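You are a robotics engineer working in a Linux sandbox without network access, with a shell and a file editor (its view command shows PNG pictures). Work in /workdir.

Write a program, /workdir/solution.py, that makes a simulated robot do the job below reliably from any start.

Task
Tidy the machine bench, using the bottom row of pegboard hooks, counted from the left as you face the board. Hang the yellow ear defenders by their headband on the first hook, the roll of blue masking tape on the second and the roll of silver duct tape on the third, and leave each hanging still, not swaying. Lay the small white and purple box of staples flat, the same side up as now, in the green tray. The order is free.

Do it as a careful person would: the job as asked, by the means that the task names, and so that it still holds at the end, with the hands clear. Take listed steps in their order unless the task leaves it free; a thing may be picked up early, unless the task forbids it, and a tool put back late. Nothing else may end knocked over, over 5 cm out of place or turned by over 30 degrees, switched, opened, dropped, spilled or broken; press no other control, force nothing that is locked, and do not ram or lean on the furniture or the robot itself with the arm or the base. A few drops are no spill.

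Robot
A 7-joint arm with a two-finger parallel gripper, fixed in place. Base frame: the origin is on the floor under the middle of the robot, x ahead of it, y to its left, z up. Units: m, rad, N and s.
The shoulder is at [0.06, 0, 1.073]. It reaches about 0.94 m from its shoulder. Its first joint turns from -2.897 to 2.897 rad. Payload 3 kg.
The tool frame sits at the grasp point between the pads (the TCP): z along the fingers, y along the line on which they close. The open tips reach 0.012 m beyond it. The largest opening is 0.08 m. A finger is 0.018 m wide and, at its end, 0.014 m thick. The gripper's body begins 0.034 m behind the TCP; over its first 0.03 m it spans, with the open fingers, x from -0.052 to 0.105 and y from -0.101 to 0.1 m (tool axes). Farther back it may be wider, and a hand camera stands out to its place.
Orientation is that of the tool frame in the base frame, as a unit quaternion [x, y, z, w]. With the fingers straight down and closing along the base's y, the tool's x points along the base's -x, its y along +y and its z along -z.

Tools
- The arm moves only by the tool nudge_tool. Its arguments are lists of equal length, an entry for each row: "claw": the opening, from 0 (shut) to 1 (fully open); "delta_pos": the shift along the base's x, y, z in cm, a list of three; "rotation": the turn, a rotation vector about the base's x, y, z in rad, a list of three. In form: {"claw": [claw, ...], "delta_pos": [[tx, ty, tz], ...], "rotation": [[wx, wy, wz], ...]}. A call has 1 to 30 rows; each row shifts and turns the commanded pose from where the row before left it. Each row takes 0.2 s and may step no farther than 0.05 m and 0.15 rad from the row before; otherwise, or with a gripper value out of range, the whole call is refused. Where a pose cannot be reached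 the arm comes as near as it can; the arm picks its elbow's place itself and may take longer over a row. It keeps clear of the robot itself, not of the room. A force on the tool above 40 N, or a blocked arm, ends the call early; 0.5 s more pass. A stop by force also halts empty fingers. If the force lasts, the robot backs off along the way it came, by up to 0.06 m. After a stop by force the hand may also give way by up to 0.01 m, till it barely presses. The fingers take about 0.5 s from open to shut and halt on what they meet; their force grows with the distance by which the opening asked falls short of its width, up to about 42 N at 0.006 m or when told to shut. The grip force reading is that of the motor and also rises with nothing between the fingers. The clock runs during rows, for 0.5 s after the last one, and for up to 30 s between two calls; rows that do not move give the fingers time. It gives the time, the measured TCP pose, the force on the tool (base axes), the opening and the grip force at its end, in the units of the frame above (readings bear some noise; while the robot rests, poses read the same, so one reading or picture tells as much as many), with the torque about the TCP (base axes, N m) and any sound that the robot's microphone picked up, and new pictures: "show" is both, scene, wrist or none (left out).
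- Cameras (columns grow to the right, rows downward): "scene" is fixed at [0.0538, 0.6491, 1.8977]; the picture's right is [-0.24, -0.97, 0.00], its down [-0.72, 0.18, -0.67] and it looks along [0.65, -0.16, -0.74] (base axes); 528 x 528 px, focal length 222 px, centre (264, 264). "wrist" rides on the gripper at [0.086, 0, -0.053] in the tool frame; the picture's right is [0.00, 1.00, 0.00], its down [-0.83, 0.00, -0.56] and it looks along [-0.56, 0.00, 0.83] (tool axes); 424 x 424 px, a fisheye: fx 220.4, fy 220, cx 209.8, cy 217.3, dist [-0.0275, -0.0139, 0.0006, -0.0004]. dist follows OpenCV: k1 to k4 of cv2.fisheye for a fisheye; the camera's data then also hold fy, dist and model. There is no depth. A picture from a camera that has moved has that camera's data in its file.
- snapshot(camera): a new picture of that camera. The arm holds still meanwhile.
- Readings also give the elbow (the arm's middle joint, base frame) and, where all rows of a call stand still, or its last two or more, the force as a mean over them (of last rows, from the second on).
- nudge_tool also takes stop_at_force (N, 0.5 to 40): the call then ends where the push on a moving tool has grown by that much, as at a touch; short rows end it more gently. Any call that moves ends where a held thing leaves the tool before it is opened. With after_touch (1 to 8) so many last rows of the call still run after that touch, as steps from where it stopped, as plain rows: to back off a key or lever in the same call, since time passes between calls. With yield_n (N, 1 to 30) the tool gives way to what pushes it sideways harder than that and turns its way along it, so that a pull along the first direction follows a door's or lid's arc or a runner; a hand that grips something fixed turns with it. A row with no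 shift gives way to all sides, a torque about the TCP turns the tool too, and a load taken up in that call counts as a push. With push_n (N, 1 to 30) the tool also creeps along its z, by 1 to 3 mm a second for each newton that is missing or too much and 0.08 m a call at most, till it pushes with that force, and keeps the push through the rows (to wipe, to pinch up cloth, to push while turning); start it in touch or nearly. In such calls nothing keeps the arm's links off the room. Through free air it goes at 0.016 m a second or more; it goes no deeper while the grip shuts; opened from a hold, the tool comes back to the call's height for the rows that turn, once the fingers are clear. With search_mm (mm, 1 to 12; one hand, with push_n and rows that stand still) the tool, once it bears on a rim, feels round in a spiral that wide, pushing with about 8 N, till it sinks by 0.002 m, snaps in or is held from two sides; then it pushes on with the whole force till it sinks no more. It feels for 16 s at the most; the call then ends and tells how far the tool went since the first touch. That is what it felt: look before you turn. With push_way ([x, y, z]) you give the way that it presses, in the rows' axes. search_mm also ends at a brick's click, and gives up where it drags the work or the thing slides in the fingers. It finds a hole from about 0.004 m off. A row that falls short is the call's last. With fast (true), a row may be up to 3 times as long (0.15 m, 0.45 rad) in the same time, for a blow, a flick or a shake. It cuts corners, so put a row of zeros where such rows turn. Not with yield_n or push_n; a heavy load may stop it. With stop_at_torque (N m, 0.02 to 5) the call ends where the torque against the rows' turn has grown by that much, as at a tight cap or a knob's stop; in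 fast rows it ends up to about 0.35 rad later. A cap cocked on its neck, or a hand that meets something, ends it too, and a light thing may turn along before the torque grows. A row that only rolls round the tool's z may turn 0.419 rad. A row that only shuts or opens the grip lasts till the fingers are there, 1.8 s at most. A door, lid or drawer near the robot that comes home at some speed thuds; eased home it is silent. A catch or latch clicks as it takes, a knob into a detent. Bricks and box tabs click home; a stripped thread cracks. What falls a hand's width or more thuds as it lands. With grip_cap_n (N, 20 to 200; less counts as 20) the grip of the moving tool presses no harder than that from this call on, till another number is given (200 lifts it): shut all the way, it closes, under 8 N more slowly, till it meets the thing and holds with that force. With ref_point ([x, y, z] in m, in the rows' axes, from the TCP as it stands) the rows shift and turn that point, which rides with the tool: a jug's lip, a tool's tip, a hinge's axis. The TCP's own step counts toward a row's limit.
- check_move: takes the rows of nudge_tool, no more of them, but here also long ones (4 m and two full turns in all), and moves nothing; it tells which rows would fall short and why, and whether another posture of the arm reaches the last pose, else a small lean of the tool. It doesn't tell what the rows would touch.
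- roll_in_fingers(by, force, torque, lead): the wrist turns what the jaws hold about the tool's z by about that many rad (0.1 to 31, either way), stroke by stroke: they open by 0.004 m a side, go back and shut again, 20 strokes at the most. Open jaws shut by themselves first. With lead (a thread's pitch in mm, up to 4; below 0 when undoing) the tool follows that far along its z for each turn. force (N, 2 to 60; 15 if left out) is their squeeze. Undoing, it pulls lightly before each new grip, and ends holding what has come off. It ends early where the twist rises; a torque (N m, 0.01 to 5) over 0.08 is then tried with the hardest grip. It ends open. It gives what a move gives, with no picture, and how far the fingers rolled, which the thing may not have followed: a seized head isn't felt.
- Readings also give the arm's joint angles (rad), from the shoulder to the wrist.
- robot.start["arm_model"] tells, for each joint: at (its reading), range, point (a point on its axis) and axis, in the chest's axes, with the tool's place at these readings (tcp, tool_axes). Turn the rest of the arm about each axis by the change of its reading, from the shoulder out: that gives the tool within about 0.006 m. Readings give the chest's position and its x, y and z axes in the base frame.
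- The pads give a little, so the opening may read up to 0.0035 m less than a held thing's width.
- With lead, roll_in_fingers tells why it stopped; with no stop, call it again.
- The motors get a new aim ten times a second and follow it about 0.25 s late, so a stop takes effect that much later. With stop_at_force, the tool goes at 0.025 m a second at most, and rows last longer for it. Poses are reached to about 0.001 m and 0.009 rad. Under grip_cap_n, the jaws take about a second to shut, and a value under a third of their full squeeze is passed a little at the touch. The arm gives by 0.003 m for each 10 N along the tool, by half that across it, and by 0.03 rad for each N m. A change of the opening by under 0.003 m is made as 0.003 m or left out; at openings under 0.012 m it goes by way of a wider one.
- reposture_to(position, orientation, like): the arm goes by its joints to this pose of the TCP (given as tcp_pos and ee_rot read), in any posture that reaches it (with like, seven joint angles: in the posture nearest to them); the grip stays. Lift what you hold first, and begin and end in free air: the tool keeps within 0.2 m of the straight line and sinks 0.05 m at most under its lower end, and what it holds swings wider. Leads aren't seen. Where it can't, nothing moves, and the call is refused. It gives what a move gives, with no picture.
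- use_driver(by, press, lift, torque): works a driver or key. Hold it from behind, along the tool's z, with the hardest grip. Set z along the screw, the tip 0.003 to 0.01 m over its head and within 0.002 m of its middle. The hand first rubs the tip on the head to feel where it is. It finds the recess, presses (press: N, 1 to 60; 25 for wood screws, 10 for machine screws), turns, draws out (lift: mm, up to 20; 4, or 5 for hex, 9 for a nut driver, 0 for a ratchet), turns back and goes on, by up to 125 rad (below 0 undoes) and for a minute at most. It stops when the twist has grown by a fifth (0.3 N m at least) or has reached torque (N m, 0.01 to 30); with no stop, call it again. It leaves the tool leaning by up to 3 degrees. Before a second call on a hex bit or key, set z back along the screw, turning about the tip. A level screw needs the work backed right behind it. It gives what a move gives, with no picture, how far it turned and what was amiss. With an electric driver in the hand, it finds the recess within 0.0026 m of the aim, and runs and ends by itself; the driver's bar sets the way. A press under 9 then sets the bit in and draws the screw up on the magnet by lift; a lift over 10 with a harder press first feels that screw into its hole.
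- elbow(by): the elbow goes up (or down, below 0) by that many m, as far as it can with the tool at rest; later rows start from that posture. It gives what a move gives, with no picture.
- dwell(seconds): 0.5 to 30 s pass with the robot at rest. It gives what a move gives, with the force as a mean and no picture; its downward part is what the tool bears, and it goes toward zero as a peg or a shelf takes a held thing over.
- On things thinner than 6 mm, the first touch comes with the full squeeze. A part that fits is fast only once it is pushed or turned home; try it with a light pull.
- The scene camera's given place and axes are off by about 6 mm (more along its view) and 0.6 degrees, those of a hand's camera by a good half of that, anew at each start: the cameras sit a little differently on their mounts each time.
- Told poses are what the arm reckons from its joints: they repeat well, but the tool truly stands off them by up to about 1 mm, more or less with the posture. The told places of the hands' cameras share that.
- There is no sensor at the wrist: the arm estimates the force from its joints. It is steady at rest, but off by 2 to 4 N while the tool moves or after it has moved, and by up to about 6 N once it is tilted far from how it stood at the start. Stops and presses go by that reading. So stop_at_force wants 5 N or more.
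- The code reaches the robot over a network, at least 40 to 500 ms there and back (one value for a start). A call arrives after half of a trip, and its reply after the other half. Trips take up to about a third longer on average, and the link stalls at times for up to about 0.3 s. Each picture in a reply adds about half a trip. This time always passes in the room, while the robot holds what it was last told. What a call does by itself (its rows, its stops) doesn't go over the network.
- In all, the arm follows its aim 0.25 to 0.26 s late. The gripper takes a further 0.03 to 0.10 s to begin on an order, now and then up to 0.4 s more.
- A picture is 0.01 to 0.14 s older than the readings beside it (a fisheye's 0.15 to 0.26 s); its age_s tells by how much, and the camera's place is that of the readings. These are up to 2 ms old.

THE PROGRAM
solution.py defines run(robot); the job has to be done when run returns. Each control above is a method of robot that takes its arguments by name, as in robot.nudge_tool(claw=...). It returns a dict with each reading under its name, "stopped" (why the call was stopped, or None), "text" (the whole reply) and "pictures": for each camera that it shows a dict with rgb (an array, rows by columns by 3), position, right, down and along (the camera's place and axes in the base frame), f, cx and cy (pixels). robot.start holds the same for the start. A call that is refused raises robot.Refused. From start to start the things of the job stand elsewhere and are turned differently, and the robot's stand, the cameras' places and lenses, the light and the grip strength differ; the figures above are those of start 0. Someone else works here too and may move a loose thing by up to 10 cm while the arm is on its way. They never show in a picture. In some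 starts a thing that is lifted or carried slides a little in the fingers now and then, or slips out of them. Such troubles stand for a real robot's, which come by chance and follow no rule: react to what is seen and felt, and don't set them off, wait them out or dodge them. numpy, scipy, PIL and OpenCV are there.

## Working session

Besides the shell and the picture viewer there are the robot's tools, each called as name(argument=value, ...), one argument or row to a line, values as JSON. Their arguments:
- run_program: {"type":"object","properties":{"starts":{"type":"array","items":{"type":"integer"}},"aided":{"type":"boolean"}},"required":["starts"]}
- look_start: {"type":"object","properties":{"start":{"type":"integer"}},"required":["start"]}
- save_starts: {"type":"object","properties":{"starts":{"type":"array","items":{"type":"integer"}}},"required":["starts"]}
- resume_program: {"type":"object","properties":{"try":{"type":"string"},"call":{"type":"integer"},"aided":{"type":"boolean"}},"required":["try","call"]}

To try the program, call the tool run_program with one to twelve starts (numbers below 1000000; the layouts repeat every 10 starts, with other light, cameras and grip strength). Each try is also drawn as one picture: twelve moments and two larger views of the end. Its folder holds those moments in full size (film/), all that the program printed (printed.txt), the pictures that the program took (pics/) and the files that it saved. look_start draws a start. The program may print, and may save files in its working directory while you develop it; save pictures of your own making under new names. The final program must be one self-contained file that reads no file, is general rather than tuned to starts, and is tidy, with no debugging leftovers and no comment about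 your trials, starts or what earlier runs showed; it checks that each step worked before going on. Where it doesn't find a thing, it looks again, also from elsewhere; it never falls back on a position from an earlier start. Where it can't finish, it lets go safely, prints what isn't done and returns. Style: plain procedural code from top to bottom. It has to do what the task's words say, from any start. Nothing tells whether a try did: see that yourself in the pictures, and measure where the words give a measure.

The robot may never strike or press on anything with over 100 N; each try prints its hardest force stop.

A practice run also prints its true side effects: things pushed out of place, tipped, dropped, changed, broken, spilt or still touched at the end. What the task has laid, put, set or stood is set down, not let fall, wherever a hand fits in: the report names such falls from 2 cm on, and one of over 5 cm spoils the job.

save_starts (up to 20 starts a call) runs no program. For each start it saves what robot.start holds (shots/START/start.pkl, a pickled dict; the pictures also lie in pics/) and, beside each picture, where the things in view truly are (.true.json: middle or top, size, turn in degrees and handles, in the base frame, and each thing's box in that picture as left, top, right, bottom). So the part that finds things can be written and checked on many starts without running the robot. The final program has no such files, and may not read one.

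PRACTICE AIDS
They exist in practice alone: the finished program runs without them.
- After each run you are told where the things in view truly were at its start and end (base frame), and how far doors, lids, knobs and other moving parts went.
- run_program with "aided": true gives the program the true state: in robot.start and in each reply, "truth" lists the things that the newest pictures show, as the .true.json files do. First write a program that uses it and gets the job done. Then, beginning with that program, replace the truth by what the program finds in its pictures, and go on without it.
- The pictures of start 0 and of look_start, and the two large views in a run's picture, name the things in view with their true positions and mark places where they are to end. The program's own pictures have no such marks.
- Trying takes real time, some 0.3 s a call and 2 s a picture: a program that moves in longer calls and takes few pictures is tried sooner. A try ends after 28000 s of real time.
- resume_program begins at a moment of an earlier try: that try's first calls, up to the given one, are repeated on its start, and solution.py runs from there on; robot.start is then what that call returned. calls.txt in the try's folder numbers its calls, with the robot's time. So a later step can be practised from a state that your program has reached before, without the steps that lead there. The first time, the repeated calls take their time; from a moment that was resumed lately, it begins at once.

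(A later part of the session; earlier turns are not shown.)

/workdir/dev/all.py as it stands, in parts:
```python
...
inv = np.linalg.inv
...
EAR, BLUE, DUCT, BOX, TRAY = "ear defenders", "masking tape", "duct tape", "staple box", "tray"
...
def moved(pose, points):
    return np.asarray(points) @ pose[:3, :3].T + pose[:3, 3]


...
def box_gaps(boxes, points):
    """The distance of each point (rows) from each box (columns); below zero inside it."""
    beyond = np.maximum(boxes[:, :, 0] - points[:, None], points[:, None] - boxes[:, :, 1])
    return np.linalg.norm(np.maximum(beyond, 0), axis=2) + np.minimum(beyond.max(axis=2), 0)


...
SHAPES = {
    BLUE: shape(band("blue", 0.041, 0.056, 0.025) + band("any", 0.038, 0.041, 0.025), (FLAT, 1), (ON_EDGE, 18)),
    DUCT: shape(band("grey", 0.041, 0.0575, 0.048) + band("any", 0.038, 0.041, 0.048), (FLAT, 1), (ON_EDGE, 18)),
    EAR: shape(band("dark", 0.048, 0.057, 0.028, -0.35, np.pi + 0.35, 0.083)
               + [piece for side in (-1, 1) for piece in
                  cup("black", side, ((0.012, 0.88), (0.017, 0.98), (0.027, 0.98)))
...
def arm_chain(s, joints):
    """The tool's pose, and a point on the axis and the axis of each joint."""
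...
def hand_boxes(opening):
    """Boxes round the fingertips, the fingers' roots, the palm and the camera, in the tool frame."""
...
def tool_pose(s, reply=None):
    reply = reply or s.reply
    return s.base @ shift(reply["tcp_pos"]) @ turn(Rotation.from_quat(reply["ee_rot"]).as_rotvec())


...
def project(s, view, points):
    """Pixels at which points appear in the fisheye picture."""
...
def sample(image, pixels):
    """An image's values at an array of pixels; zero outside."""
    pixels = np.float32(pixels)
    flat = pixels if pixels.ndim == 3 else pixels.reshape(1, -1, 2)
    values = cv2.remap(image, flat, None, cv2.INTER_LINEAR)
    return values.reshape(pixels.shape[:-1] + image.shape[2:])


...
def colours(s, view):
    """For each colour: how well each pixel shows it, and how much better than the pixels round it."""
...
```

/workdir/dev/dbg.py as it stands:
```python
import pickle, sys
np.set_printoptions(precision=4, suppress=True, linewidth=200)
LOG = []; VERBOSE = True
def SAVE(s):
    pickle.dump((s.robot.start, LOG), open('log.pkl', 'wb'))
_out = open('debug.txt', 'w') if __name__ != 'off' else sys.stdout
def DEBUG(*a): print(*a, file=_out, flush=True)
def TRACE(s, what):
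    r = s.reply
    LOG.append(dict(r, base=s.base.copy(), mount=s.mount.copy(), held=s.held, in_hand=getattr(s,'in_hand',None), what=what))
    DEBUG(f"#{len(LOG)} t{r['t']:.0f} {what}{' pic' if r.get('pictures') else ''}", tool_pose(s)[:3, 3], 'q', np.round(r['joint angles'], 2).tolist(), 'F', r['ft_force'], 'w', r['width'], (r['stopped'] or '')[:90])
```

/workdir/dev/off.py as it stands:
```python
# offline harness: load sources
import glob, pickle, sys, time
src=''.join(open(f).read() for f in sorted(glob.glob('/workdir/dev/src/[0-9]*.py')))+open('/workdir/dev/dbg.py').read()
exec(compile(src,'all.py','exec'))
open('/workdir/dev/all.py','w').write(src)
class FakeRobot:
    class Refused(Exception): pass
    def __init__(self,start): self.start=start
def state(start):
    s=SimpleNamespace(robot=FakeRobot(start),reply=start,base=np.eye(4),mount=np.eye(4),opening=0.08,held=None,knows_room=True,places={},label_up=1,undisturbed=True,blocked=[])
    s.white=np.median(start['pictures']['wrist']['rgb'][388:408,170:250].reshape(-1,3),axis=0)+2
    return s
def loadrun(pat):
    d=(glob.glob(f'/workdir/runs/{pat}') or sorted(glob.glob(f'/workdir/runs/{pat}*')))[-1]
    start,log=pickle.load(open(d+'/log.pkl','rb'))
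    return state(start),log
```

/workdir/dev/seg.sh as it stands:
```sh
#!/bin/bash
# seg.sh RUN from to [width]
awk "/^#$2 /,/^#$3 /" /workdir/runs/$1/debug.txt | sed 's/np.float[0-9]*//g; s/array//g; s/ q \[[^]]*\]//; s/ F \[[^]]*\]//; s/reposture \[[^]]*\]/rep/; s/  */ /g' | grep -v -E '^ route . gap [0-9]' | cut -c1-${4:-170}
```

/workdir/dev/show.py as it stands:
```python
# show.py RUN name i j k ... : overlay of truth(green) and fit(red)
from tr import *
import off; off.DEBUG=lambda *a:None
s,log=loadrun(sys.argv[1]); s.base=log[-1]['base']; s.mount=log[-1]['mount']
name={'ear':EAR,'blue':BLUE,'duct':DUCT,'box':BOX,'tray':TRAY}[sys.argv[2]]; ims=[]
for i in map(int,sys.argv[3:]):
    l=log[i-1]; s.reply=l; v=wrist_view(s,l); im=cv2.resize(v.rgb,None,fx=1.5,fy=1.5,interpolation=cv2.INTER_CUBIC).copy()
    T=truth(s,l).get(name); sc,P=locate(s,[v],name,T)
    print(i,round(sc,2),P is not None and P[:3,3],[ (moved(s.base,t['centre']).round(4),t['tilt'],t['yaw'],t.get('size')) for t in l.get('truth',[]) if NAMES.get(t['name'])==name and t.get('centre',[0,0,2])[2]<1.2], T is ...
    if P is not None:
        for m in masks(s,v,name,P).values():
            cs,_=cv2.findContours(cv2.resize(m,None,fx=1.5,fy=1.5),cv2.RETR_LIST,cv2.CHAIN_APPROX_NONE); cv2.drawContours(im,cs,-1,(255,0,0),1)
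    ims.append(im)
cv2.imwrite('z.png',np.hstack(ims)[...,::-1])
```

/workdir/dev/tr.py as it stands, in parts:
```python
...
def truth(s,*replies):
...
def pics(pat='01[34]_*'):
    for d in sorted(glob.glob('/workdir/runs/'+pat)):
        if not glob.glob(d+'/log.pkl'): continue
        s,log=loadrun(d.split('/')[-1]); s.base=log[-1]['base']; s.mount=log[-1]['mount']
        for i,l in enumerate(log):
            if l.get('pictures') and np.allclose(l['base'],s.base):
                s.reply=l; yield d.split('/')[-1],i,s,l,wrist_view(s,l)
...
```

```bash
cd /workdir/dev; ./seg.sh 019_start8 178 194 150 | grep -v -E 'nudge \['; echo ...; ./seg.sh 019_start8 264 305 150 | grep -v -E 'nudge \[.*w [0-9.]* $|rep '; echo; ./seg.sh 019_start11 102 107 190
```

```text
#178 t457 nudge pic [-0.4597 -0.5602 1.1699] w 0.0646 
#179 t459 rep [-0.4602 -0.2998 1.1695] w 0.0646 
#180 t460 nudge pic [-0.4601 -0.3002 1.1695] w 0.0646 
#181 t462 rep [-0.2753 -0.2702 1.1702] w 0.0646 
#182 t463 nudge pic [-0.2755 -0.2699 1.1701] w 0.0646 
#183 t465 rep [-0.2744 -0.5283 1.1698] w 0.0646 
#184 t467 nudge pic [-0.2752 -0.5299 1.1698] w 0.0646 
 settle staple box [-0.4015 -0.4285 0.93 ] z [ 1. -0.03 0. ] -0.03 0.86
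 label -0.77
 settle tray [-0.486 -0.8176 0.96 ] z [0. 0. 1.] 0.0 0.94
 survey {'staple box': (0.86), 'tray': (0.94)}
 cheapest 6.49 ('tool x', ([-0.6814, 0.018 , -0.7317]), 'z', ([ 0.7314, -0.0193, -0.6816]), 'at', ([-0.4085, -0.4283, 0.96 ]), (0.055, None))
#185 t474 rep [-0.4088 -0.4277 1.1101] w 0.0646 
#187 t476 nudge pic [-0.4088 -0.4286 1.1101] w 0.0547 
 settle staple box [-0.4022 -0.4281 0.93 ] z [-1. 0.04 -0. ] -0.04 0.97
 label 3.68
#189 t483 nudge pic [-0.4487 -0.4263 0.9973] w 0.0547 
 settle staple box [-0.4004 -0.4281 0.93 ] z [-1. -0.01 -0. ] 0.01 0.68
 settle staple box [-0.401 -0.4295 0.93 ] z [-0.99 0.12 0. ] 3.02 0.68
 settle staple box [-0.3291 -0.4512 0.888 ] z [0.15 0.99 0.05] 2.95 0.57
 settle staple box [-0.3634 -0.42 0.9 ] z [ 0.37 -0.93 0. ] 0.37 0.64
 settle staple box [-0.3635 -0.4376 0.8925] z [0. 0. 1.] 2.94 0.74
 label 1.35
#191 t487 nudge pic [-0.41 -0.4278 1.1099] w 0.0547 
 settle staple box [-0.3661 -0.4361 0.9004] z [-0.02 0.33 0.94] 2.93 0.75
 label 0.73
 cheapest 0.69 ('tool x', ([-0.9631, 0.2615, 0.0636]), 'z', ([-0.1415, -0.2911, -0.9462]), 'at', ([-0.3516, -0.4376, 0.9066]), (0.055, None))
#192 t493 rep [-0.3519 -0.4381 1.0568] w 0.0547 
#194 t495 nudge pic [-0.3518 -0.4378 1.0567] w 0.0547 
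...
#264 t686 nudge pic [-0.4597 -0.56 1.1699] w 0.0499 
#266 t689 nudge pic [-0.46 -0.3002 1.17 ] w 0.0499 
#268 t692 nudge pic [-0.2751 -0.2702 1.17 ] w 0.0499 
#270 t695 nudge pic [-0.2751 -0.5299 1.1701] w 0.0499 
 settle staple box [-0.4032 -0.4271 0.93 ] z [-0. 1. 0.] 1.57 0.9
 label 1.2
 settle tray [-0.486 -0.8172 0.96 ] z [0. 0. 1.] 0.0 0.94
 survey {'staple box': (0.9), 'tray': (0.94)}
 cheapest 2.61 ('tool x', ([-0.0027, 0.6816, -0.7317]), 'z', ([ 0.0029, -0.7317, -0.6816]), 'at', ([-0.4033, -0.4201, 0.96 ]), (0.055, None))
#273 t703 nudge pic [-0.4031 -0.4206 1.11 ] w 0.0547 
 settle staple box [-0.4017 -0.4271 0.93 ] z [0.02 1. 0. ] 1.55 0.96
 label 3.75
#275 t710 nudge pic [-0.4008 -0.3795 0.9977] w 0.0547 
 settle staple box [-0.4017 -0.4275 0.93 ] z [0.03 1. 0. ] 1.54 0.79
 label 10.51
TROUBLE the hand met something on its way to the staple box
#279 t718 nudge pic [-0.4605 -0.5604 1.1704] w 0.0547 
#281 t720 nudge pic [-0.4599 -0.2998 1.17 ] w 0.0547 
#283 t723 nudge pic [-0.2753 -0.2699 1.1699] w 0.0547 
#285 t727 nudge pic [-0.2754 -0.5298 1.1702] w 0.0547 
 settle staple box [-0.4032 -0.4267 0.93 ] z [0. 1. 0.] 1.57 0.9
 label 1.2
 settle tray [-0.486 -0.8172 0.96 ] z [0. 0. 1.] 0.0 0.94
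 survey {'staple box': (0.9), 'tray': (0.94)}
 cheapest 6.61 ('tool x', ([ 0.0016, 0.6816, -0.7317]), 'z', ([-0.0017, -0.7317, -0.6816]), 'at', ([-0.4032, -0.4198, 0.96 ]), (0.055, None))
#288 t735 nudge pic [-0.4034 -0.4199 1.1096] w 0.0547 
 settle staple box [-0.4017 -0.4267 0.93 ] z [0.03 1. 0. ] 1.54 0.96
 label 3.81
#290 t742 nudge pic [-0.3998 -0.3798 0.9994] w 0.0547 
 settle staple box [-0.4017 -0.429 0.93 ] z [0.05 1. 0. ] 1.52 0.79
 label 10.13
TROUBLE the hand met something on its way to the staple box
#294 t750 nudge pic [-0.4602 -0.5598 1.17 ] w 0.0547 
#296 t752 nudge pic [-0.4603 -0.3002 1.1699] w 0.0547 
#298 t755 nudge pic [-0.2752 -0.2701 1.1698] w 0.0547 
#300 t759 nudge pic [-0.2755 -0.53 1.1702] w 0.0547 
 settle staple box [-0.4032 -0.4271 0.93 ] z [0.02 1. 0. ] 1.55 0.9
 label 1.21
 settle tray [-0.486 -0.8169 0.96 ] z [0. 0. 1.] 0.0 0.94
 survey {'staple box': (0.9), 'tray': (0.94)}
 cheapest 8.35 ('tool x', ([ 0.6815, -0.0144, -0.7317]), 'z', ([-0.7315, 0.0154, -0.6816]), 'at', ([-0.3903, -0.4274, 0.96 ]), (0.04, None))
#303 t768 nudge pic [-0.39 -0.427 1.1103] w 0.0397 
 settle staple box [-0.4029 -0.4279 0.93 ] z [0.03 1. 0. ] 1.54 0.7
 settle staple box [-0.4647 -0.4284 0.8925] z [0. 0. 1.] 0.02 0.62
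 settle staple box [-0.403 -0.428 0.93 ] z [0.01 1. 0. ] 1.56 0.71
 settle staple box [-0.4645 -0.428 0.8925] z [0. 0. 1.] 0.01 0.62
 label 0.0
#305 t776 nudge pic [-0.3497 -0.43 0.9974] w 0.0397 

#102 t288 rep [-0.2399 -0.4005 1.1198] w 0.0799 
#103 t289 nudge pic [-0.2398 -0.4004 1.1198] w 0.0799 
 settle masking tape [-0.4707 -0.3695 0.8925] z [0. 0. 1.] 0.0 0.72
 settle staple box [-0.5052 -0.5855 0.9 ] z [ 0.83 -0.56 0. ] 0.97 0.47
 settle staple box [-0.505 -0.5955 0.8925] z [0. 0. 1.] 1.1 0.43
 settle staple box [-0.0337 -0.749 0.96 ] z [ 0.73 -0.4 0.55] 0.43 0.71
 label 0.05
 survey {'ear defenders': (0.69), 'duct tape': (0.71), 'masking tape': (0.72), 'staple box': (0.71), 'tray': (0.95)}
 route 1 gap -0.012
#104 t294 rep [-0.2785 -0.4497 1.1356] w 0.0799 
#105 t296 rep [-0.2199 -0.4998 1.1301] w 0.0799 
#106 t297 nudge pic [-0.2197 -0.4999 1.1303] w 0.0799 
TROUBLE a pose is out of reach
#107 t298 nudge [-0.2197 -0.4999 1.1303] w 0.0799 
```

```bash
cd /workdir/dev; grep -E '^#(27[4-7]|29[0-1]) ' ../runs/019_start8/debug.txt | cut -c1-230; python3 show.py 019_start8 box 189 275 305 2>&1 | cut -c1-250; grep -E '^#(27[4-7]|29[0-1])\b' ../runs/019_start8/calls.txt | cut -c1-200 | head; sed -n '276,277p' ../runs/019_start8/calls.txt | cut -c1-300
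```

```text
#274 t709 nudge [-0.4009 -0.3795  0.9976] q [-0.33, -0.48, 1.47, 2.4, -0.35, 1.09, 2.07] F [0.3, -0.2, 4.3] w 0.0547 
#275 t710 nudge pic [-0.4008 -0.3795  0.9977] q [-0.33, -0.47, 1.47, 2.4, -0.35, 1.09, 2.07] F [0.3, -0.2, 4.3] w 0.0547 
#276 t711 nudge [-0.401  -0.3828  0.9942] q [-0.35, -0.47, 1.48, 2.41, -0.35, 1.08, 2.08] F [-2.7, 0.2, 2.7] w 0.0547 
#277 t713 nudge [-0.401  -0.3829  1.0601] q [-0.16, -0.5, 1.26, 2.35, -0.34, 1.21, 1.97] F [-0.6, 1.3, 3.6] w 0.0547 
#290 t742 nudge pic [-0.3998 -0.3798  0.9994] q [-0.33, -0.48, 1.47, 2.4, -0.35, 1.09, 2.07] F [0.8, 0.6, 4.4] w 0.0547 
#291 t743 nudge [-0.3997 -0.3809  0.9978] q [-0.35, -0.48, 1.48, 2.39, -0.34, 1.1, 2.08] F [0.3, 0.4, 5.6] w 0.0547 
189 0.74 [-0.3635 -0.4376  0.8925] [(array([-0.4001, -0.429 ,  0.93  ]), 90, 45.0, [0.1, 0.04, 0.025])] (array([ 0.0366, -0.0086, -0.0375]), array([0.    , 0.    , 2.9375]))
275 0.79 [-0.402  -0.4279  0.93  ] [(array([-0.4022, -0.4283,  0.93  ]), 90, 45.0, [0.1, 0.04, 0.025])] (array([0.0002, 0.0004, 0.    ]), array([-1.1668,  1.2365,  1.1689]))
305 0.47 [-0.3808 -0.4193  0.93  ] [(array([-0.4022, -0.4283,  0.93  ]), 90, 45.0, [0.1, 0.04, 0.025])] (array([0.0214, 0.009 , 0.    ]), array([0.    , 0.    , 0.0375]))
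276 711.1 s nudge_tool
277 712.9 s nudge_tool
```

View /workdir/dev/z.png

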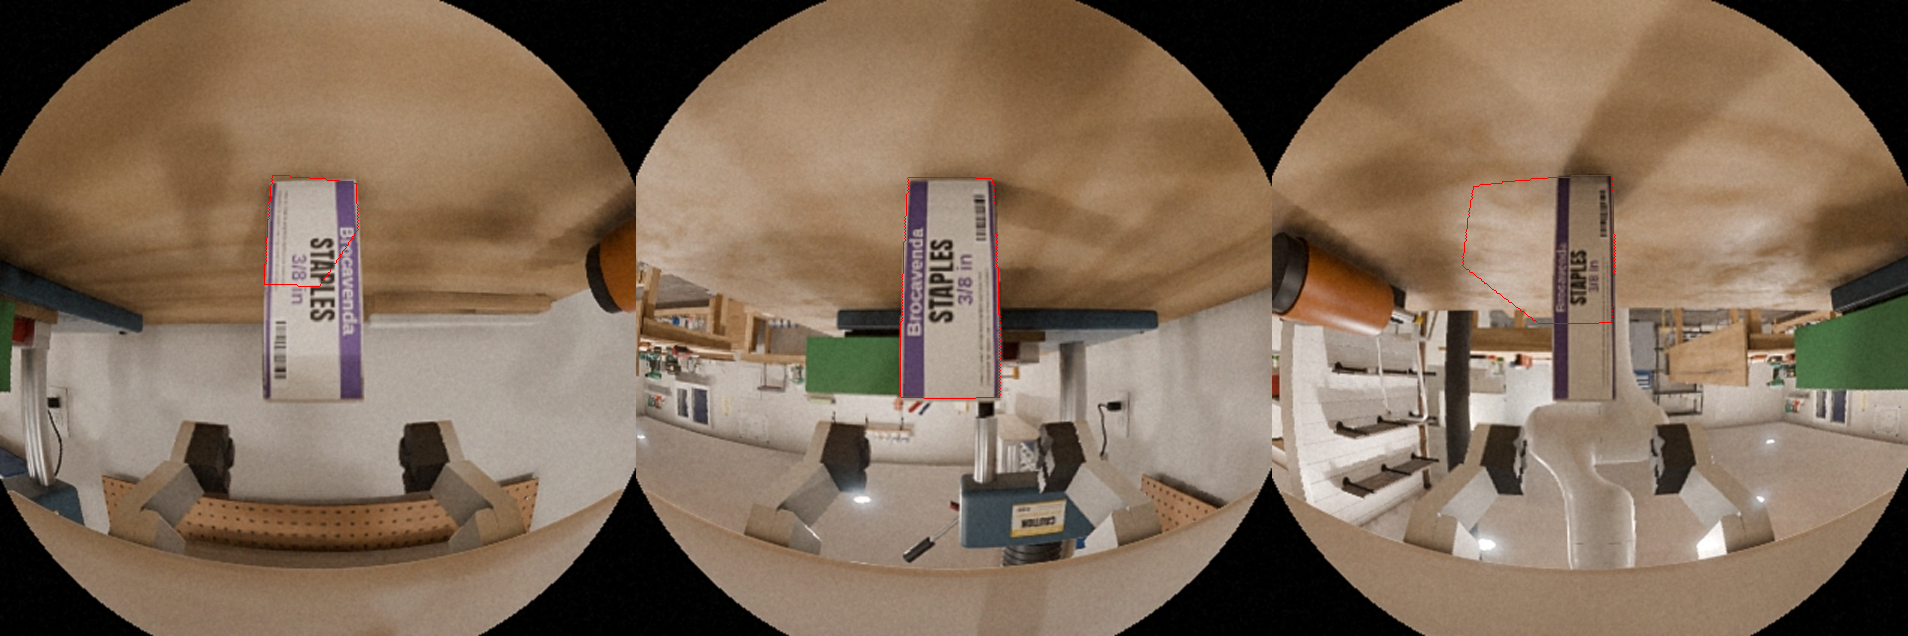

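```bash
cd /workdir/dev; python3 - <<'E'
from tr import *
s,log=loadrun('019_start8'); print(log[275]['text'][:700]); print(log[273]['text'][:300]); print(np.array(s.robot.start['arm_model']['range']))
import re
for d in sorted(glob.glob('/workdir/runs/01[6-9]_*')):
    if not glob.glob(d+'/log.pkl'): continue
    s,log=loadrun(d.split('/')[-1])
    for i,l in enumerate(log):
        if re.search('short|reach',l['text']): print(d[-11:],i+1,np.round(l['joint angles'],2).tolist(),[x for x in l['text'].split('\n') if re.search('short|reach',x)][0][:150])
E
```

```text
t: 711.1
tcp_pos: [0.3286, 0.3429, 0.9942]
ee_rot: [0.36, 0.843, -0.158, 0.367]
ft_force: [-2.7, 0.2, 2.7]
torque: [0.16, -0.3, 0.32]
width: 0.0547
gripper_force: 0.1
joint angles: [-0.347, -0.473, 1.482, 2.407, -0.347, 1.084, 2.075]
elbow: [-0.041, 0.1238, 1.358]
out of reach, approached as far as the arm can: row 2 (row 2: the arm would meet the robot's body; short by 0.023 m and 0.0 rad)
joints allow a turn about the tool's z of: [0.0, -5.934]
chest position: [0.0001, -0.0002, 1.0732]
chest axes: [[1.0, 0.0, 0.0], [0.0, 1.0, 0.0], [0.0, 0.0, 1.0]]
stops so far: 1
t: 709.0
tcp_pos: [0.3264, 0.3453, 0.9976]
ee_rot: [0.356, 0.845, -0.156, 0.368]
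ft_force: [0.3, -0.2, 4.3]
torque: [0.38, -0.15, 0.21]
width: 0.0547
gripper_force: 0.0
joint angles: [-0.328, -0.475, 1.47, 2.403, -0.347, 1.089, 2.07]
elbow: [-0.043, 0.1221, 1.358]
joints allow a turn about the tool'
[[-2.8623  2.8623]
 [-1.7279  1.7279]
 [-2.8623  2.8623]
 [ 0.1047  3.0369]
 [-2.8623  2.8623]
 [-0.576   3.1241]
 [-3.6477  2.0769]]
017_start22 95 [-0.01, -0.88, 0.51, 2.47, 0.56, 1.36, 2.07] out of reach, approached as far as the arm can: row 24 (row 24: the arm would meet the robot's body; short by 0.006 m and 0.07 rad)
017_start25 202 [-0.18, -0.76, 0.41, 2.37, 0.49, 1.35, 2.07] out of reach, approached as far as the arm can: row 1 (row 1: the arm would meet the robot's body; short by 0.005 m and 0.0 rad)
017_start25 290 [0.48, 0.85, -0.01, 0.42, -0.09, 2.13, -0.36] out of reach, approached as far as the arm can: row 4 (row 4: the arm is stretched; short by 0.007 m and 0.0 rad)
017_start25 319 [0.48, 0.83, -0.0, 0.46, -0.1, 2.12, -0.35] out of reach, approached as far as the arm can: row 4 (row 4: the arm is stretched; short by 0.007 m and 0.0 rad)
017_start25 348 [0.47, 0.86, 0.02, 0.4, -0.12, 2.14, -0.35] out of reach, approached as far as the arm can: row 4 (row 4: the arm is stretched; short by 0.007 m and 0.0 rad)
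017_start25 377 [0.47, 0.86, 0.02, 0.4, -0.12, 2.14, -0.35] out of reach, approached as far as the arm can: row 4 (row 4: the arm is stretched; short by 0.007 m and 0.0 rad)
017_start27 109 [-0.18, -0.76, 0.41, 2.4, 0.51, 1.31, 2.07] out of reach, approached as far as the arm can: row 2 (row 2: the arm would meet the robot's body; short by 0.023 m and 0.017 rad)
017_start36 121 [-0.21, -0.75, 0.43, 2.39, 0.5, 1.34, 2.07] out of reach, approached as far as the arm can: row 1 (row 1: the arm would meet the robot's body; short by 0.004 m and 0.0 rad)
/018_start0 166 [-0.27, -0.74, 0.46, 2.34, 0.46, 1.4, 2.07] out of reach, approached as far as the arm can: row 1 (row 1: the arm would meet the robot's body; short by 0.012 m and 0.017 rad)
/018_start2 183 [-0.01, -0.89, 0.52, 2.47, 0.58, 1.38, 2.07] out of reach, approached as far as the arm can: row 24 (row 24: the arm would meet the robot's body; short by 0.007 m and 0.087 rad)
/018_start3 193 [-0.44, -0.5, 1.54, 2.42, -0.32, 1.03, 2.07] out of reach, approached as far as the arm can: row 3 (row 3: the arm would meet the robot's body; short by 0.013 m and 0.0 rad)
/018_start3 230 [-0.18, -0.76, 0.42, 2.41, 0.51, 1.31, 2.07] out of reach, approached as far as the arm can: row 2 (row 2: the arm would meet the robot's body; short by 0.024 m and 0.035 rad)
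/019_start7 34 [0.01, -0.77, 0.78, 2.78, -0.36, 0.19, 2.05] out of reach, approached as far as the arm can: row 2 (row 2: the arm would meet the robot's body; short by 0.021 m and 0.0 rad)
/019_start8 227 [2.73, -0.78, -1.34, 1.72, 2.74, -0.57, -3.19] out of reach, approached as far as the arm can: row 17 (row 17: joint 6 at its end (1 is at the shoulder); short by 0.005 m and 0.035 rad)
/019_start8 228 [2.71, -0.74, -1.38, 1.71, 2.87, -0.57, -3.3] out of reach, approached as far as the arm can: row 1 (row 1: joint 5, 6 at its end (1 is at the shoulder); short by 0.007 m and 0.052 rad)
/019_start8 229 [2.86, -0.94, -1.1, 1.31, 2.74, -0.41, -3.66] out of reach, approached as far as the arm can: row 21 (row 21: joint 1, 7 at its end (1 is at the shoulder); short by 0.012 m and 0.07 rad)
/019_start8 230 [2.87, -0.91, -1.12, 1.32, 2.63, -0.58, -3.48] out of reach, approached as far as the arm can: row 4 (row 4: joint 1, 6 at its end (1 is at the shoulder); short by 0.017 m and 0.087 rad)
/019_start8 231 [2.8, -0.82, -1.21, 1.32, 2.86, -0.57, -3.62] out of reach, approached as far as the arm can: row 1 (row 1: joint 5, 6, 7 at its end (1 is at the shoulder); short by 0.006 m and 0.035 rad)
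/019_start8 232 [2.8, -0.82, -1.21, 1.32, 2.86, -0.57, -3.61] out of reach, approached as far as the arm can: row 1 (row 1: joint 5, 6 at its end (1 is at the shoulder); short by 0.025 m and 0.122 rad)
/019_start8 237 [2.21, -0.65, -0.99, 1.89, 2.81, -0.58, -3.21] out of reach, approached as far as the arm can: row 2 (row 2: joint 5, 6 at its end (1 is at the shoulder); short by 0.012 m and 0.0 rad)
/019_start8 238 [2.18, -0.63, -0.98, 1.9, 2.85, -0.56, -3.24] out of reach, approached as far as the arm can: row 1 (row 1: joint 5, 6 at its end (1 is at the shoulder); short by 0.005 m and 0.052 rad)
/019_start8 276 [-0.35, -0.47, 1.48, 2.41, -0.35, 1.08, 2.08] out of reach, approached as far as the arm can: row 2 (row 2: the arm would meet the robot's body; short by 0.023 m and 0.0 rad)
/019_start8 291 [-0.35, -0.48, 1.48, 2.39, -0.34, 1.1, 2.08] out of reach, approached as far as the arm can: row 2 (row 2: the arm would meet the robot's body; short by 0.027 m and 0.0 rad)
```

```bash
cd /workdir/dev; f(){ awk "/^#$2 /,/^#$3 /" ../runs/$1/debug.txt | sed 's/np.float[0-9]*//g; s/array//g; s/ F \[[^]]*\]//; s/  */ /g' | grep -v -E 'settle|label|in hand'| cut -c1-170; echo; }; f 017_start27 101 110; f 017_start22 93 103;  f 019_start8 212 228
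```

```text
#101 t295 nudge [-0.5015 -0.8004 1.0953] q [0.1, -0.22, -0.18, 2.26, 0.14, 1.03, 1.9] w 0.0398 
#102 t301 nudge [-0.5028 -0.8 0.9573] q [0.1, -0.02, -0.18, 2.43, 0.24, 0.68, 1.8] w 0.0398 
#103 t303 nudge [-0.5028 -0.8007 0.9454] q [0.1, 0.01, -0.18, 2.44, 0.26, 0.65, 1.78] w 0.0398 stopped in row 6: the force on the tool changed by as much as was asked; th
 set down True [-0.0006 -0.0004 -0.0001]
#104 t305 nudge [-0.5028 -0.8007 0.9454] q [0.1, 0.01, -0.18, 2.44, 0.26, 0.65, 1.78] w 0.0559 
#105 t308 nudge [-0.5019 -0.7998 1.0954] q [0.08, -0.22, -0.16, 2.27, 0.14, 1.02, 1.91] w 0.0559 
#106 t309 nudge pic [-0.5018 -0.8 1.0955] q [0.08, -0.22, -0.16, 2.26, 0.14, 1.02, 1.91] w 0.0559 
DONE staple box
 route 1 gap -0.004
reposture refused [-0.52, -1.02, 0.76, 2.43, 0.78, 1.51, 2.0] it found no way there; nothing moved
#107 t312 nudge [-0.4835 -0.6955 1.1784] q [0.13, -0.48, -0.07, 2.33, 0.24, 1.15, 2.02] w 0.0559 
reposture refused [-0.52, -1.02, 0.76, 2.43, 0.78, 1.51, 2.0] it found no way there; nothing moved
#108 t314 nudge [-0.4727 -0.584 1.2048] q [-0.11, -0.7, 0.31, 2.4, 0.44, 1.28, 2.08] w 0.0559 
reposture refused [-0.52, -1.02, 0.76, 2.43, 0.78, 1.51, 2.0] it found no way there; nothing moved
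#109 t315 nudge [-0.469 -0.5583 1.2009] q [-0.18, -0.76, 0.41, 2.4, 0.51, 1.31, 2.07] w 0.0559 
#110 t318 reposture [1.04, -0.4, -0.0, 1.88, -0.33, 0.7, 0.39] [-0.3002 -0.3198 1.4697] q [1.04, -0.4, -0.0, 1.88, -0.33, 0.7, 0.39] w 0.0559 

#93 t241 nudge [-0.4129 -0.5142 0.8976] q [0.67, -0.01, 0.01, 2.58, 0.21, 0.69, 0.74] w 0.0399 
#94 t244 nudge [-0.4138 -0.5135 1.047 ] q [0.64, -0.29, 0.02, 2.44, 0.15, 1.11, 0.82] w 0.0399 
 cheapest 6.68 tool x [0.9416 0.2913 0.1692] z [ 0.1616 0.05 -0.9856] at [-0.4981 -0.7975 0.9455]
 route 1 gap -0.001
#95 t252 nudge [-0.4699 -0.4973 1.1826] q [-0.01, -0.88, 0.51, 2.47, 0.56, 1.36, 2.07] w 0.0399 
#96 t257 nudge [-0.4976 -0.7974 1.0955] q [-0.44, -0.35, 0.39, 2.37, 0.33, 1.06, 1.84] w 0.0399 
#97 t258 nudge pic [-0.4977 -0.7972 1.0956] q [-0.44, -0.35, 0.39, 2.37, 0.33, 1.06, 1.84] w 0.0399 
#98 t259 nudge pic [-0.4977 -0.7972 1.0955] q [-0.44, -0.35, 0.39, 2.37, 0.33, 1.06, 1.84] w 0.0399 
 cheapest 6.14 tool x [0.9416 0.2913 0.1692] z [ 0.1616 0.05 -0.9856] at [-0.4985 -0.7952 0.9455]
 route 0 gap 0.005
#99 t263 nudge [-0.4993 -0.7956 1.0956] q [-0.43, -0.36, 0.39, 2.38, 0.34, 1.05, 1.83] w 0.0399 
#100 t269 nudge [-0.4986 -0.7952 0.9575] q [-0.42, -0.14, 0.44, 2.56, 0.35, 0.65, 1.8] w 0.0399 
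#101 t271 nudge [-0.4981 -0.7954 0.9456] q [-0.42, -0.11, 0.44, 2.57, 0.34, 0.62, 1.8] w 0.0399 stopped in row 6: the force on the tool changed by as much as was asked; t
 set down True [ 0.0004 -0.0001 0.0001]
#102 t272 nudge [-0.4981 -0.7954 0.9456] q [-0.42, -0.11, 0.44, 2.57, 0.34, 0.62, 1.8] w 0.0559 
#103 t275 nudge [-0.4988 -0.795 1.0956] q [-0.41, -0.36, 0.37, 2.38, 0.33, 1.05, 1.84] w 0.0559 

#212 t534 nudge [-0.3666 -0.4352 1.0562] q [0.83, -0.19, 0.06, 2.33, -0.34, 1.08, 0.51] w 0.0547 
#213 t535 nudge pic [-0.3666 -0.4352 1.0562] q [0.83, -0.19, 0.06, 2.33, -0.34, 1.08, 0.51] w 0.0547 
#214 t540 nudge [-0.3659 -0.4172 0.9586] q [0.82, -0.04, 0.09, 2.44, -0.41, 0.83, 0.57] w 0.0547 
#215 t541 nudge pic [-0.3658 -0.4171 0.9588] q [0.82, -0.04, 0.09, 2.44, -0.41, 0.83, 0.57] w 0.0547 
#216 t544 nudge [-0.3651 -0.4347 1.0562] q [0.8, -0.2, 0.08, 2.34, -0.34, 1.06, 0.44] w 0.0547 
#217 t545 nudge pic [-0.3652 -0.4349 1.0561] q [0.8, -0.2, 0.08, 2.35, -0.35, 1.05, 0.43] w 0.0547 
 cheapest 6.43 ('tool x', ([-0.6781, -0.0008, -0.735 ]), 'z', ([ 0.735, -0.01 , -0.678]), 'at', ([-0.4093, -0.4271, 0.963 ]), (0.055, None))
 route 0 gap 0.005
#218 t550 reposture [1.54, -0.5, -0.38, 2.55, 2.04, -0.5, -1.93] [-0.4095 -0.4273 1.1125] q [1.54, -0.5, -0.38, 2.55, 2.04, -0.49, -1.94] w 0.0547 
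#219 t551 nudge [-0.4093 -0.427 1.1127] q [1.55, -0.5, -0.38, 2.55, 2.04, -0.5, -1.94] w 0.0547 
#220 t552 nudge pic [-0.4093 -0.427 1.1127] q [1.55, -0.5, -0.38, 2.55, 2.04, -0.5, -1.94] w 0.0547 
#221 t558 nudge [-0.4504 -0.4303 1.0007] q [0.5, -0.51, 0.55, 2.83, 2.3, 0.1, -2.03] w 0.0547 
#222 t558 nudge pic [-0.4505 -0.4304 1.0006] q [0.5, -0.51, 0.55, 2.83, 2.3, 0.09, -2.03] w 0.0547 
#223 t562 nudge [-0.4095 -0.4272 0.9636] q [0.12, -0.32, 0.84, 2.68, 2.57, 0.18, -2.35] w 0.0547 
#224 t564 nudge [-0.4094 -0.4274 0.9637] q [0.12, -0.32, 0.83, 2.68, 2.57, 0.18, -2.35] w 0.0403 
#225 t567 nudge [-0.4092 -0.4266 1.1131] q [1.6, -0.54, -0.45, 2.53, 2.09, -0.48, -2.07] w 0.0403 
#226 t568 nudge pic [-0.4093 -0.4268 1.1132] q [1.6, -0.54, -0.45, 2.53, 2.09, -0.48, -2.07] w 0.0403 
 cheapest 0.51 ('tool x', ([-0.663 , 0.002 , 0.7486]), 'z', ([-0.7486, -0.0001, -0.663 ]), 'at', ([-0.4304, -0.4281, 0.9038]), ())
 route 1 gap 0.005
#227 t577 nudge [-0.274 -0.2863 1.2253] q [2.73, -0.78, -1.34, 1.72, 2.74, -0.57, -3.19] w 0.0403 
#228 t578 nudge [-0.2762 -0.2887 1.223 ] q [2.71, -0.74, -1.38, 1.71, 2.87, -0.57, -3.3] w 0.0403 
```

```bash
cd /workdir/dev; python3 - <<'E'
from tr import *
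import re
bad=[];ok=[]
for d in sorted(glob.glob('/workdir/runs/01[4-9]_*')):
    if not glob.glob(d+'/log.pkl'): continue
    s,log=loadrun(d.split('/')[-1])
    for i,l in enumerate(log):
        t,p,a=arm_chain(s,l['joint angles'])
        (bad if 'body' in l['text'] else ok).append(np.r_[p[3],a[3],p[2],l['joint angles']])
bad=np.array(bad); ok=np.array(ok); np.set_printoptions(precision=2)
print(np.round(bad[:,:9],3)); print(len(ok))
i=np.argsort(ok[:,0]); u=ok[i]; _,k=np.unique(np.round(u[:,:2]/0.03),axis=0,return_index=True); print(u[np.sort(k)][:25,[0,1,2,3,4,5,9,10,11,15]])
E
```

```text
[[-0.14  0.04  1.33 -0.3   0.88 -0.37 -0.18  0.    1.27]
 [-0.09  0.06  1.35 -0.12  0.95 -0.27 -0.15  0.04  1.3 ]
 [-0.09  0.06  1.35 -0.12  0.95 -0.28 -0.15  0.04  1.3 ]
 [-0.09  0.07  1.35 -0.11  0.95 -0.28 -0.15  0.04  1.3 ]
 [-0.08  0.08  1.36 -0.07  0.95 -0.3  -0.15  0.06  1.31]
 [-0.14  0.04  1.33 -0.31  0.87 -0.39 -0.18  0.    1.27]
 [-0.04  0.14  1.35 -0.78  0.41 -0.48 -0.08  0.07  1.35]
 [-0.09  0.06  1.35 -0.12  0.95 -0.28 -0.15  0.04  1.3 ]
 [-0.12  0.06  1.34 -0.51  0.71 -0.49 -0.16 -0.    1.3 ]
 [-0.04  0.12  1.36 -0.8   0.39 -0.45 -0.07  0.05  1.35]
 [-0.04  0.12  1.36 -0.8   0.39 -0.46 -0.08  0.05  1.35]]
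8010
[[-0.15  0.04  1.32 -0.5   0.69 -0.52  0.09 -0.87  0.74  1.97]
 [-0.14 -0.07  1.32 -0.3   0.95  0.02  0.32 -0.96 -0.03 -0.7 ]
 [-0.14  0.05  1.33 -0.48  0.7  -0.52  0.02 -0.84  0.78  1.78]
 [-0.12  0.06  1.34 -0.51  0.7  -0.5   0.   -0.77  0.79  2.06]
 [-0.12  0.01  1.35  0.1   0.99  0.04 -0.06 -0.83 -0.05 -2.17]
 [-0.11 -0.02  1.35 -0.05  1.    0.03  0.07 -0.8  -0.04  0.04]
 [-0.1  -0.06  1.35 -0.43  0.9  -0.04  0.4  -0.82  0.06  1.48]
 [-0.1  -0.02  1.36 -0.52  0.82 -0.24  0.3  -0.76  0.36  1.22]
 [-0.1  -0.12  1.33 -0.11  0.92  0.37  0.46 -0.87 -0.5  -1.37]
 [-0.1  -0.1   1.34 -0.48  0.88  0.05  0.54 -0.85 -0.06 -1.31]
 [-0.09  0.28  1.13  0.56  0.44 -0.7  -0.91 -1.57  0.78  1.81]
 [-0.08  0.05  1.36 -0.12  0.97 -0.22 -0.14 -0.72  0.33  2.08]
 [-0.08  0.04  1.36 -0.13  0.97 -0.2  -0.11 -0.7   0.31  2.08]
 [-0.08  0.    1.37  0.11  0.99  0.04 -0.06 -0.68 -0.07 -2.17]
 [-0.07 -0.07  1.36 -0.48  0.88 -0.01  0.5  -0.74  0.01  1.29]
 [-0.07  0.    1.37  0.11  0.99  0.04 -0.06 -0.67 -0.07 -2.17]
 [-0.07 -0.09  1.36 -0.6   0.8  -0.03  0.62 -0.76  0.04 -0.14]
 [-0.07 -0.03  1.37 -0.63  0.75 -0.2   0.42 -0.65  0.34  0.51]
 [-0.06  0.02  1.38 -0.8   0.48 -0.36  0.32 -0.53  0.78 -1.9 ]
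 [-0.06 -0.12  1.35 -0.7   0.71 -0.    0.78 -0.8   0.   -0.  ]
 [-0.06  0.1   1.36 -0.77  0.43 -0.47 -0.18 -0.52  1.28  1.97]
 [-0.05 -0.23  1.28 -0.57  0.69  0.44  0.95 -1.09 -0.52 -0.28]
 [-0.05  0.05  1.38 -0.03  0.98 -0.19 -0.24 -0.61  0.34  1.97]
 [-0.05  0.28  1.2   0.54  0.51 -0.67 -1.02 -1.35  0.76  1.65]
 [-0.04 -0.07  1.37 -0.46  0.89  0.04  0.53 -0.65 -0.07 -1.58]]
```

View /workdir/runs/019_start11/film.png

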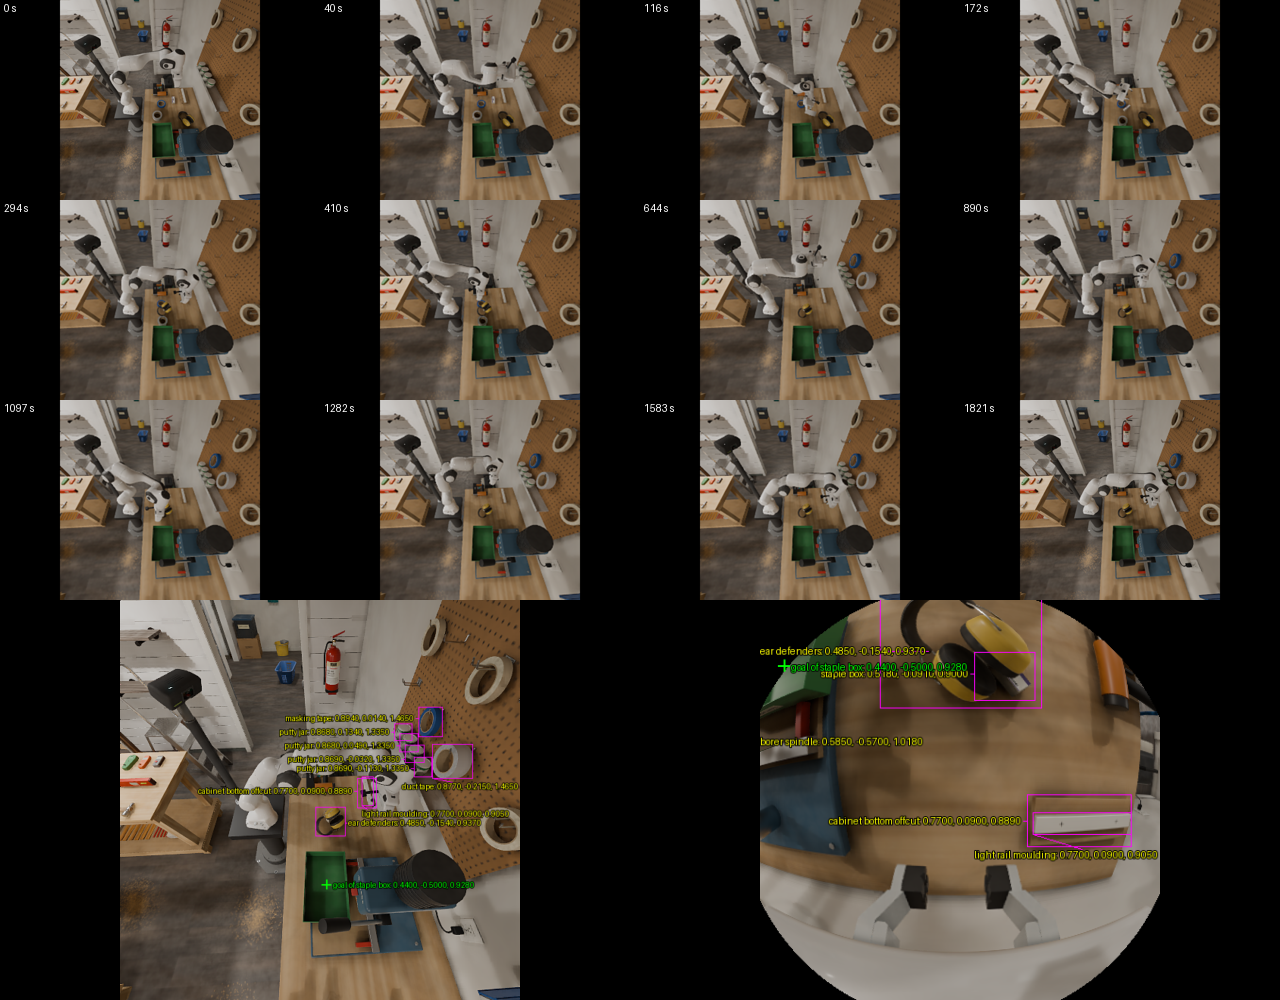

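```bash
cd /workdir/dev; cat > t38.py <<'E'
from tr import *
for d in sorted(glob.glob('/workdir/runs/01[6-9]_*')):
    if not glob.glob(d+'/log.pkl'): continue
    s,log=loadrun(d.split('/')[-1]); s.base=log[-1]['base']; last=None; li=0
    for i,l in enumerate(log):
        for t in l.get('truth',[]) if l.get('pictures') else []:
            if t['name']=='offcuts tray' and 'centre' in t:
                c=moved(s.base,t['centre'])
                if last is not None and np.abs(c-last).max()>0.0012: print(d[-11:],li+1,i+1,(c-last).round(3),[ (k+1,m['held'] and m['held'][:4],tool_pose(s,m)[:3,3].round(2).tolist()) for k,m in enumerate(log) if li<=k<=i and tool_pose(s,m)[1,3]<-0.55 and tool_pose(s,m)[2,3]<1.05][:5])
                last=c; li=i
E
python3 t38.py
```

```text
017_start40 96 101 [-0.001 -0.002  0.   ] [(96, None, [-0.38, -0.59, 0.95]), (97, None, [-0.38, -0.58, 0.9]), (98, None, [-0.38, -0.58, 0.9]), (99, 'stap', [-0.38, -0.58, 1.05])]
/018_start0 49 60 [-0.001 -0.002  0.   ] [(49, None, [-0.38, -0.59, 0.96]), (50, None, [-0.38, -0.58, 0.9]), (51, None, [-0.38, -0.58, 0.9])]
019_start10 28 37 [-0.    -0.004  0.   ] []
019_start11 30 40 [ 0.   -0.03  0.  ] []
019_start12 49 51 [ 0.    -0.003  0.   ] [(50, None, [-0.49, -0.61, 0.95]), (51, None, [-0.49, -0.61, 0.95])]
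/019_start7 28 38 [-0.003 -0.013  0.   ] []
```

```bash
cd /workdir/dev; cat > t39.py <<'E'
# purple share inside the box's silhouette, true poses of any lie
from tr import *
import off; off.DEBUG=lambda *a:None
rows=[]
for run,i,s,l,v in pics('01[89]_*'):
    if l['held'] or tool_pose(s,l)[2,3]>1.25: continue
    for t in l.get('truth',[]):
        if t['name']=='staple box' and 'centre' in t and t['tilt']>5:
            c=moved(s.base,t['centre']); px=project(s,v,c); colours(s,v)
            if sample(v.seen,px[None])[0]<1: continue
            m=np.zeros(v.seen.shape,np.uint8); b=np.int32(t['box']); m[max(0,b[1]):b[3],max(0,b[0]):b[2]]=1
            g=colours(s,v); rows.append((run[-7:],i+1,t['tilt'],round(c[2],2),round(float((g['purple'][0]*m).sum()/max(1,(g['grey'][0]*m).sum())),3),int((g['grey'][0]*m).sum())))
import collections
D=collections.defaultdict(list)
for r in rows: D[(r[0],r[2],r[3])].append(r[4])
for k,v in D.items(): print(k[0],k[1],k[2],len(v),np.percentile(v,[0,25,50,100]).round(3))
E
python3 t39.py 2>&1 | tail -30; python3 show.py 019_start8 box 163 165 168 2>&1 | cut -c1-200; ./seg.sh 019_start8 161 178 | grep -E 'pic|settle|label'
```

```text
Traceback (most recent call last):
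  File "/workdir/dev/t39.py", line 11, in <module>
    m=np.zeros(v.seen.shape,np.uint8); b=np.int32(t['box']); m[max(0,b[1]):b[3],max(0,b[0]):b[2]]=1
                                                  ~^^^^^^^
KeyError: 'box'
Traceback (most recent call last):
  File "/workdir/dev/show.py", line 7, in <module>
    l=log[i-1]; s.reply=l; v=wrist_view(s,l); im=cv2.resize(v.rgb,None,fx=1.5,fy=1.5,interpolation=cv2.INTER_CUBIC).copy()
                             ~~~~~~~~~~^^^^^
  File "all.py", line 383, in wrist_view
    picture = reply["pictures"]["wrist"]
              ~~~~~~~~~~~~~~~~~^^^^^^^^^
KeyError: 'wrist'
#161 t398 nudge pic [-0.2201 -0.2801 1.4647] w 0.0326 
#164 t405 nudge pic [-0.243 -0.418 1.0492] w 0.0547 
 settle staple box [-0.2092 -0.4152 0.8925] z [ 0. -0. -1.] 0.09 0.95
 label 0.47
#166 t411 nudge pic [-0.2718 -0.4207 0.9467] w 0.0547 
 settle staple box [-0.2096 -0.4156 0.8925] z [ 0. -0. -1.] 0.09 0.94
 label 1.3
#170 t420 nudge pic [-0.2436 -0.4186 1.0491] w 0.0397 
#178 t457 nudge pic [-0.4597 -0.5602 1.1699] w 0.0646 
```

```bash
cd /workdir/dev; python3 - <<'E'
from tr import *
for run,k in (('017_start40',97),('018_start0',50),('019_start12',51),('019_start12',52),('019_start12',53)):
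    s,log=loadrun(run); s.base=log[-1]['base']; T=truth(s,*log[14:22])[TRAY]
    l=log[k-1]; tool=tool_pose(s,l); pts=moved(inv(tool)@T,SHAPES[TRAY].points); g=box_gaps(hand_boxes(l['width']),pts)
    print(run,k,l['what'],tool[:3,3].round(3),'x',tool[:3,0].round(2),'z',tool[:3,2].round(2),g.min(axis=0).round(3),pts[g.min(axis=1).argmin()].round(3),l['ft_force'],l['stopped'])
print([t for t in log[15]['truth'] if 'tray' in t['name'] or 'staple' in t['name']])
E
./seg.sh 019_start12 46 54
```

```text
017_start40 97 nudge [-0.382 -0.579  0.898] x [0.05 0.98 0.17] z [ 0.01  0.17 -0.98] [0.075 0.068 0.052 0.036 0.016] [-0.068  0.001 -0.099] [-0.2, 0.1, 0.6] None
018_start0 50 nudge [-0.385 -0.578  0.903] x [0.04 0.99 0.17] z [ 0.01  0.17 -0.99] [0.075 0.069 0.053 0.037 0.017] [-0.068  0.001 -0.105] [0.1, 0.3, 0.9] None
019_start12 51 nudge [-0.489 -0.605  0.954] x [-0.    0.99  0.17] z [ 0.17  0.17 -0.97] [ 0.047  0.041  0.026  0.018 -0.002] [-0.05  -0.018 -0.054] [-0.1, -0.6, 1.9] None
019_start12 52 nudge [-0.48  -0.596  1.05 ] x [-0.01  0.98  0.17] z [ 0.17  0.17 -0.97] [0.072 0.082 0.078 0.086 0.081] [-0.076 -0.02   0.04 ] [-0.7, -1.0, -0.5] None
019_start12 53 nudge [-0.48  -0.596  1.05 ] x [-0.01  0.98  0.17] z [ 0.17  0.17 -0.97] [0.072 0.081 0.078 0.086 0.081] [-0.075 -0.021  0.04 ] [-0.7, -1.1, -0.3] None
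[{'name': 'staple box', 'centre': [0.378, 0.277, 0.892], 'size': [0.1, 0.04, 0.025], 'yaw': -13.0, 'tilt': 0, 'foot_top_z': [0.88, 0.905]}, {'name': 'offcuts tray inside', 'top': [0.537, 0.014, 0.928], 'size': [0.276, 0.176], 'yaw': 135.0}, {'name': 'offcuts tray', 'centre': [0.537, 0.014, 0.96], 'size': [0.3, 0.2, 0.07], 'yaw': 135.0, 'tilt': 0, 'foot_top_z': [0.925, 0.995]}]
#46 t123 nudge pic [-0.4223 -0.5018 1.0472] w 0.0551 
 settle staple box [-0.4466 -0.5645 0.891 ] z [0.67 0.62 0.41] 2.2 0.91
 label 3.23
 cheapest 14 None
 cheapest 17.4 ('tool x', ([-0., 1., 0.]), 'z', ([ 0., 0., -1.]), 'at', ([-0.4796, -0.592 , 0.9157]), (0, ([0.0421, 0.1016, 0. ])))
#47 t150 rep [-0.4801 -0.5925 1.0665] w 0.0551 
#48 t152 nudge [-0.4796 -0.5921 1.0657] w 0.0 
#49 t153 nudge pic [-0.4797 -0.5922 1.0658] w 0.0 
 settle staple box [-0.4432 -0.5652 0.8865] z [0.59 0.53 0.61] 2.14 0.9
 label 4.21
#50 t158 nudge [-0.4896 -0.6053 0.9535] w 0.0 
#51 t159 nudge pic [-0.4894 -0.6053 0.9537] w 0.0 
 settle staple box [-0.4417 -0.5634 0.8917] z [0.45 0.38 0.81] 2.1 0.87
 label 9.96
#52 t161 nudge [-0.4802 -0.5959 1.0504] w 0.0 
#53 t162 nudge pic [-0.4801 -0.5959 1.0501] w 0.0 
 settle staple box [-0.4432 -0.5634 0.8917] z [0.43 0.4 0.81] 2.15 0.92
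 label 4.42
 cheapest 14 None
 cheapest 19.37 ('tool x', ([-0., 1., 0.]), 'z', ([ 0., 0., -1.]), 'at', ([-0.4793, -0.5982, 0.9039]), (0, ([0.0421, 0.1016, 0. ])))
#54 t178 rep [-0.4795 -0.5982 1.0541] w 0.0 
```

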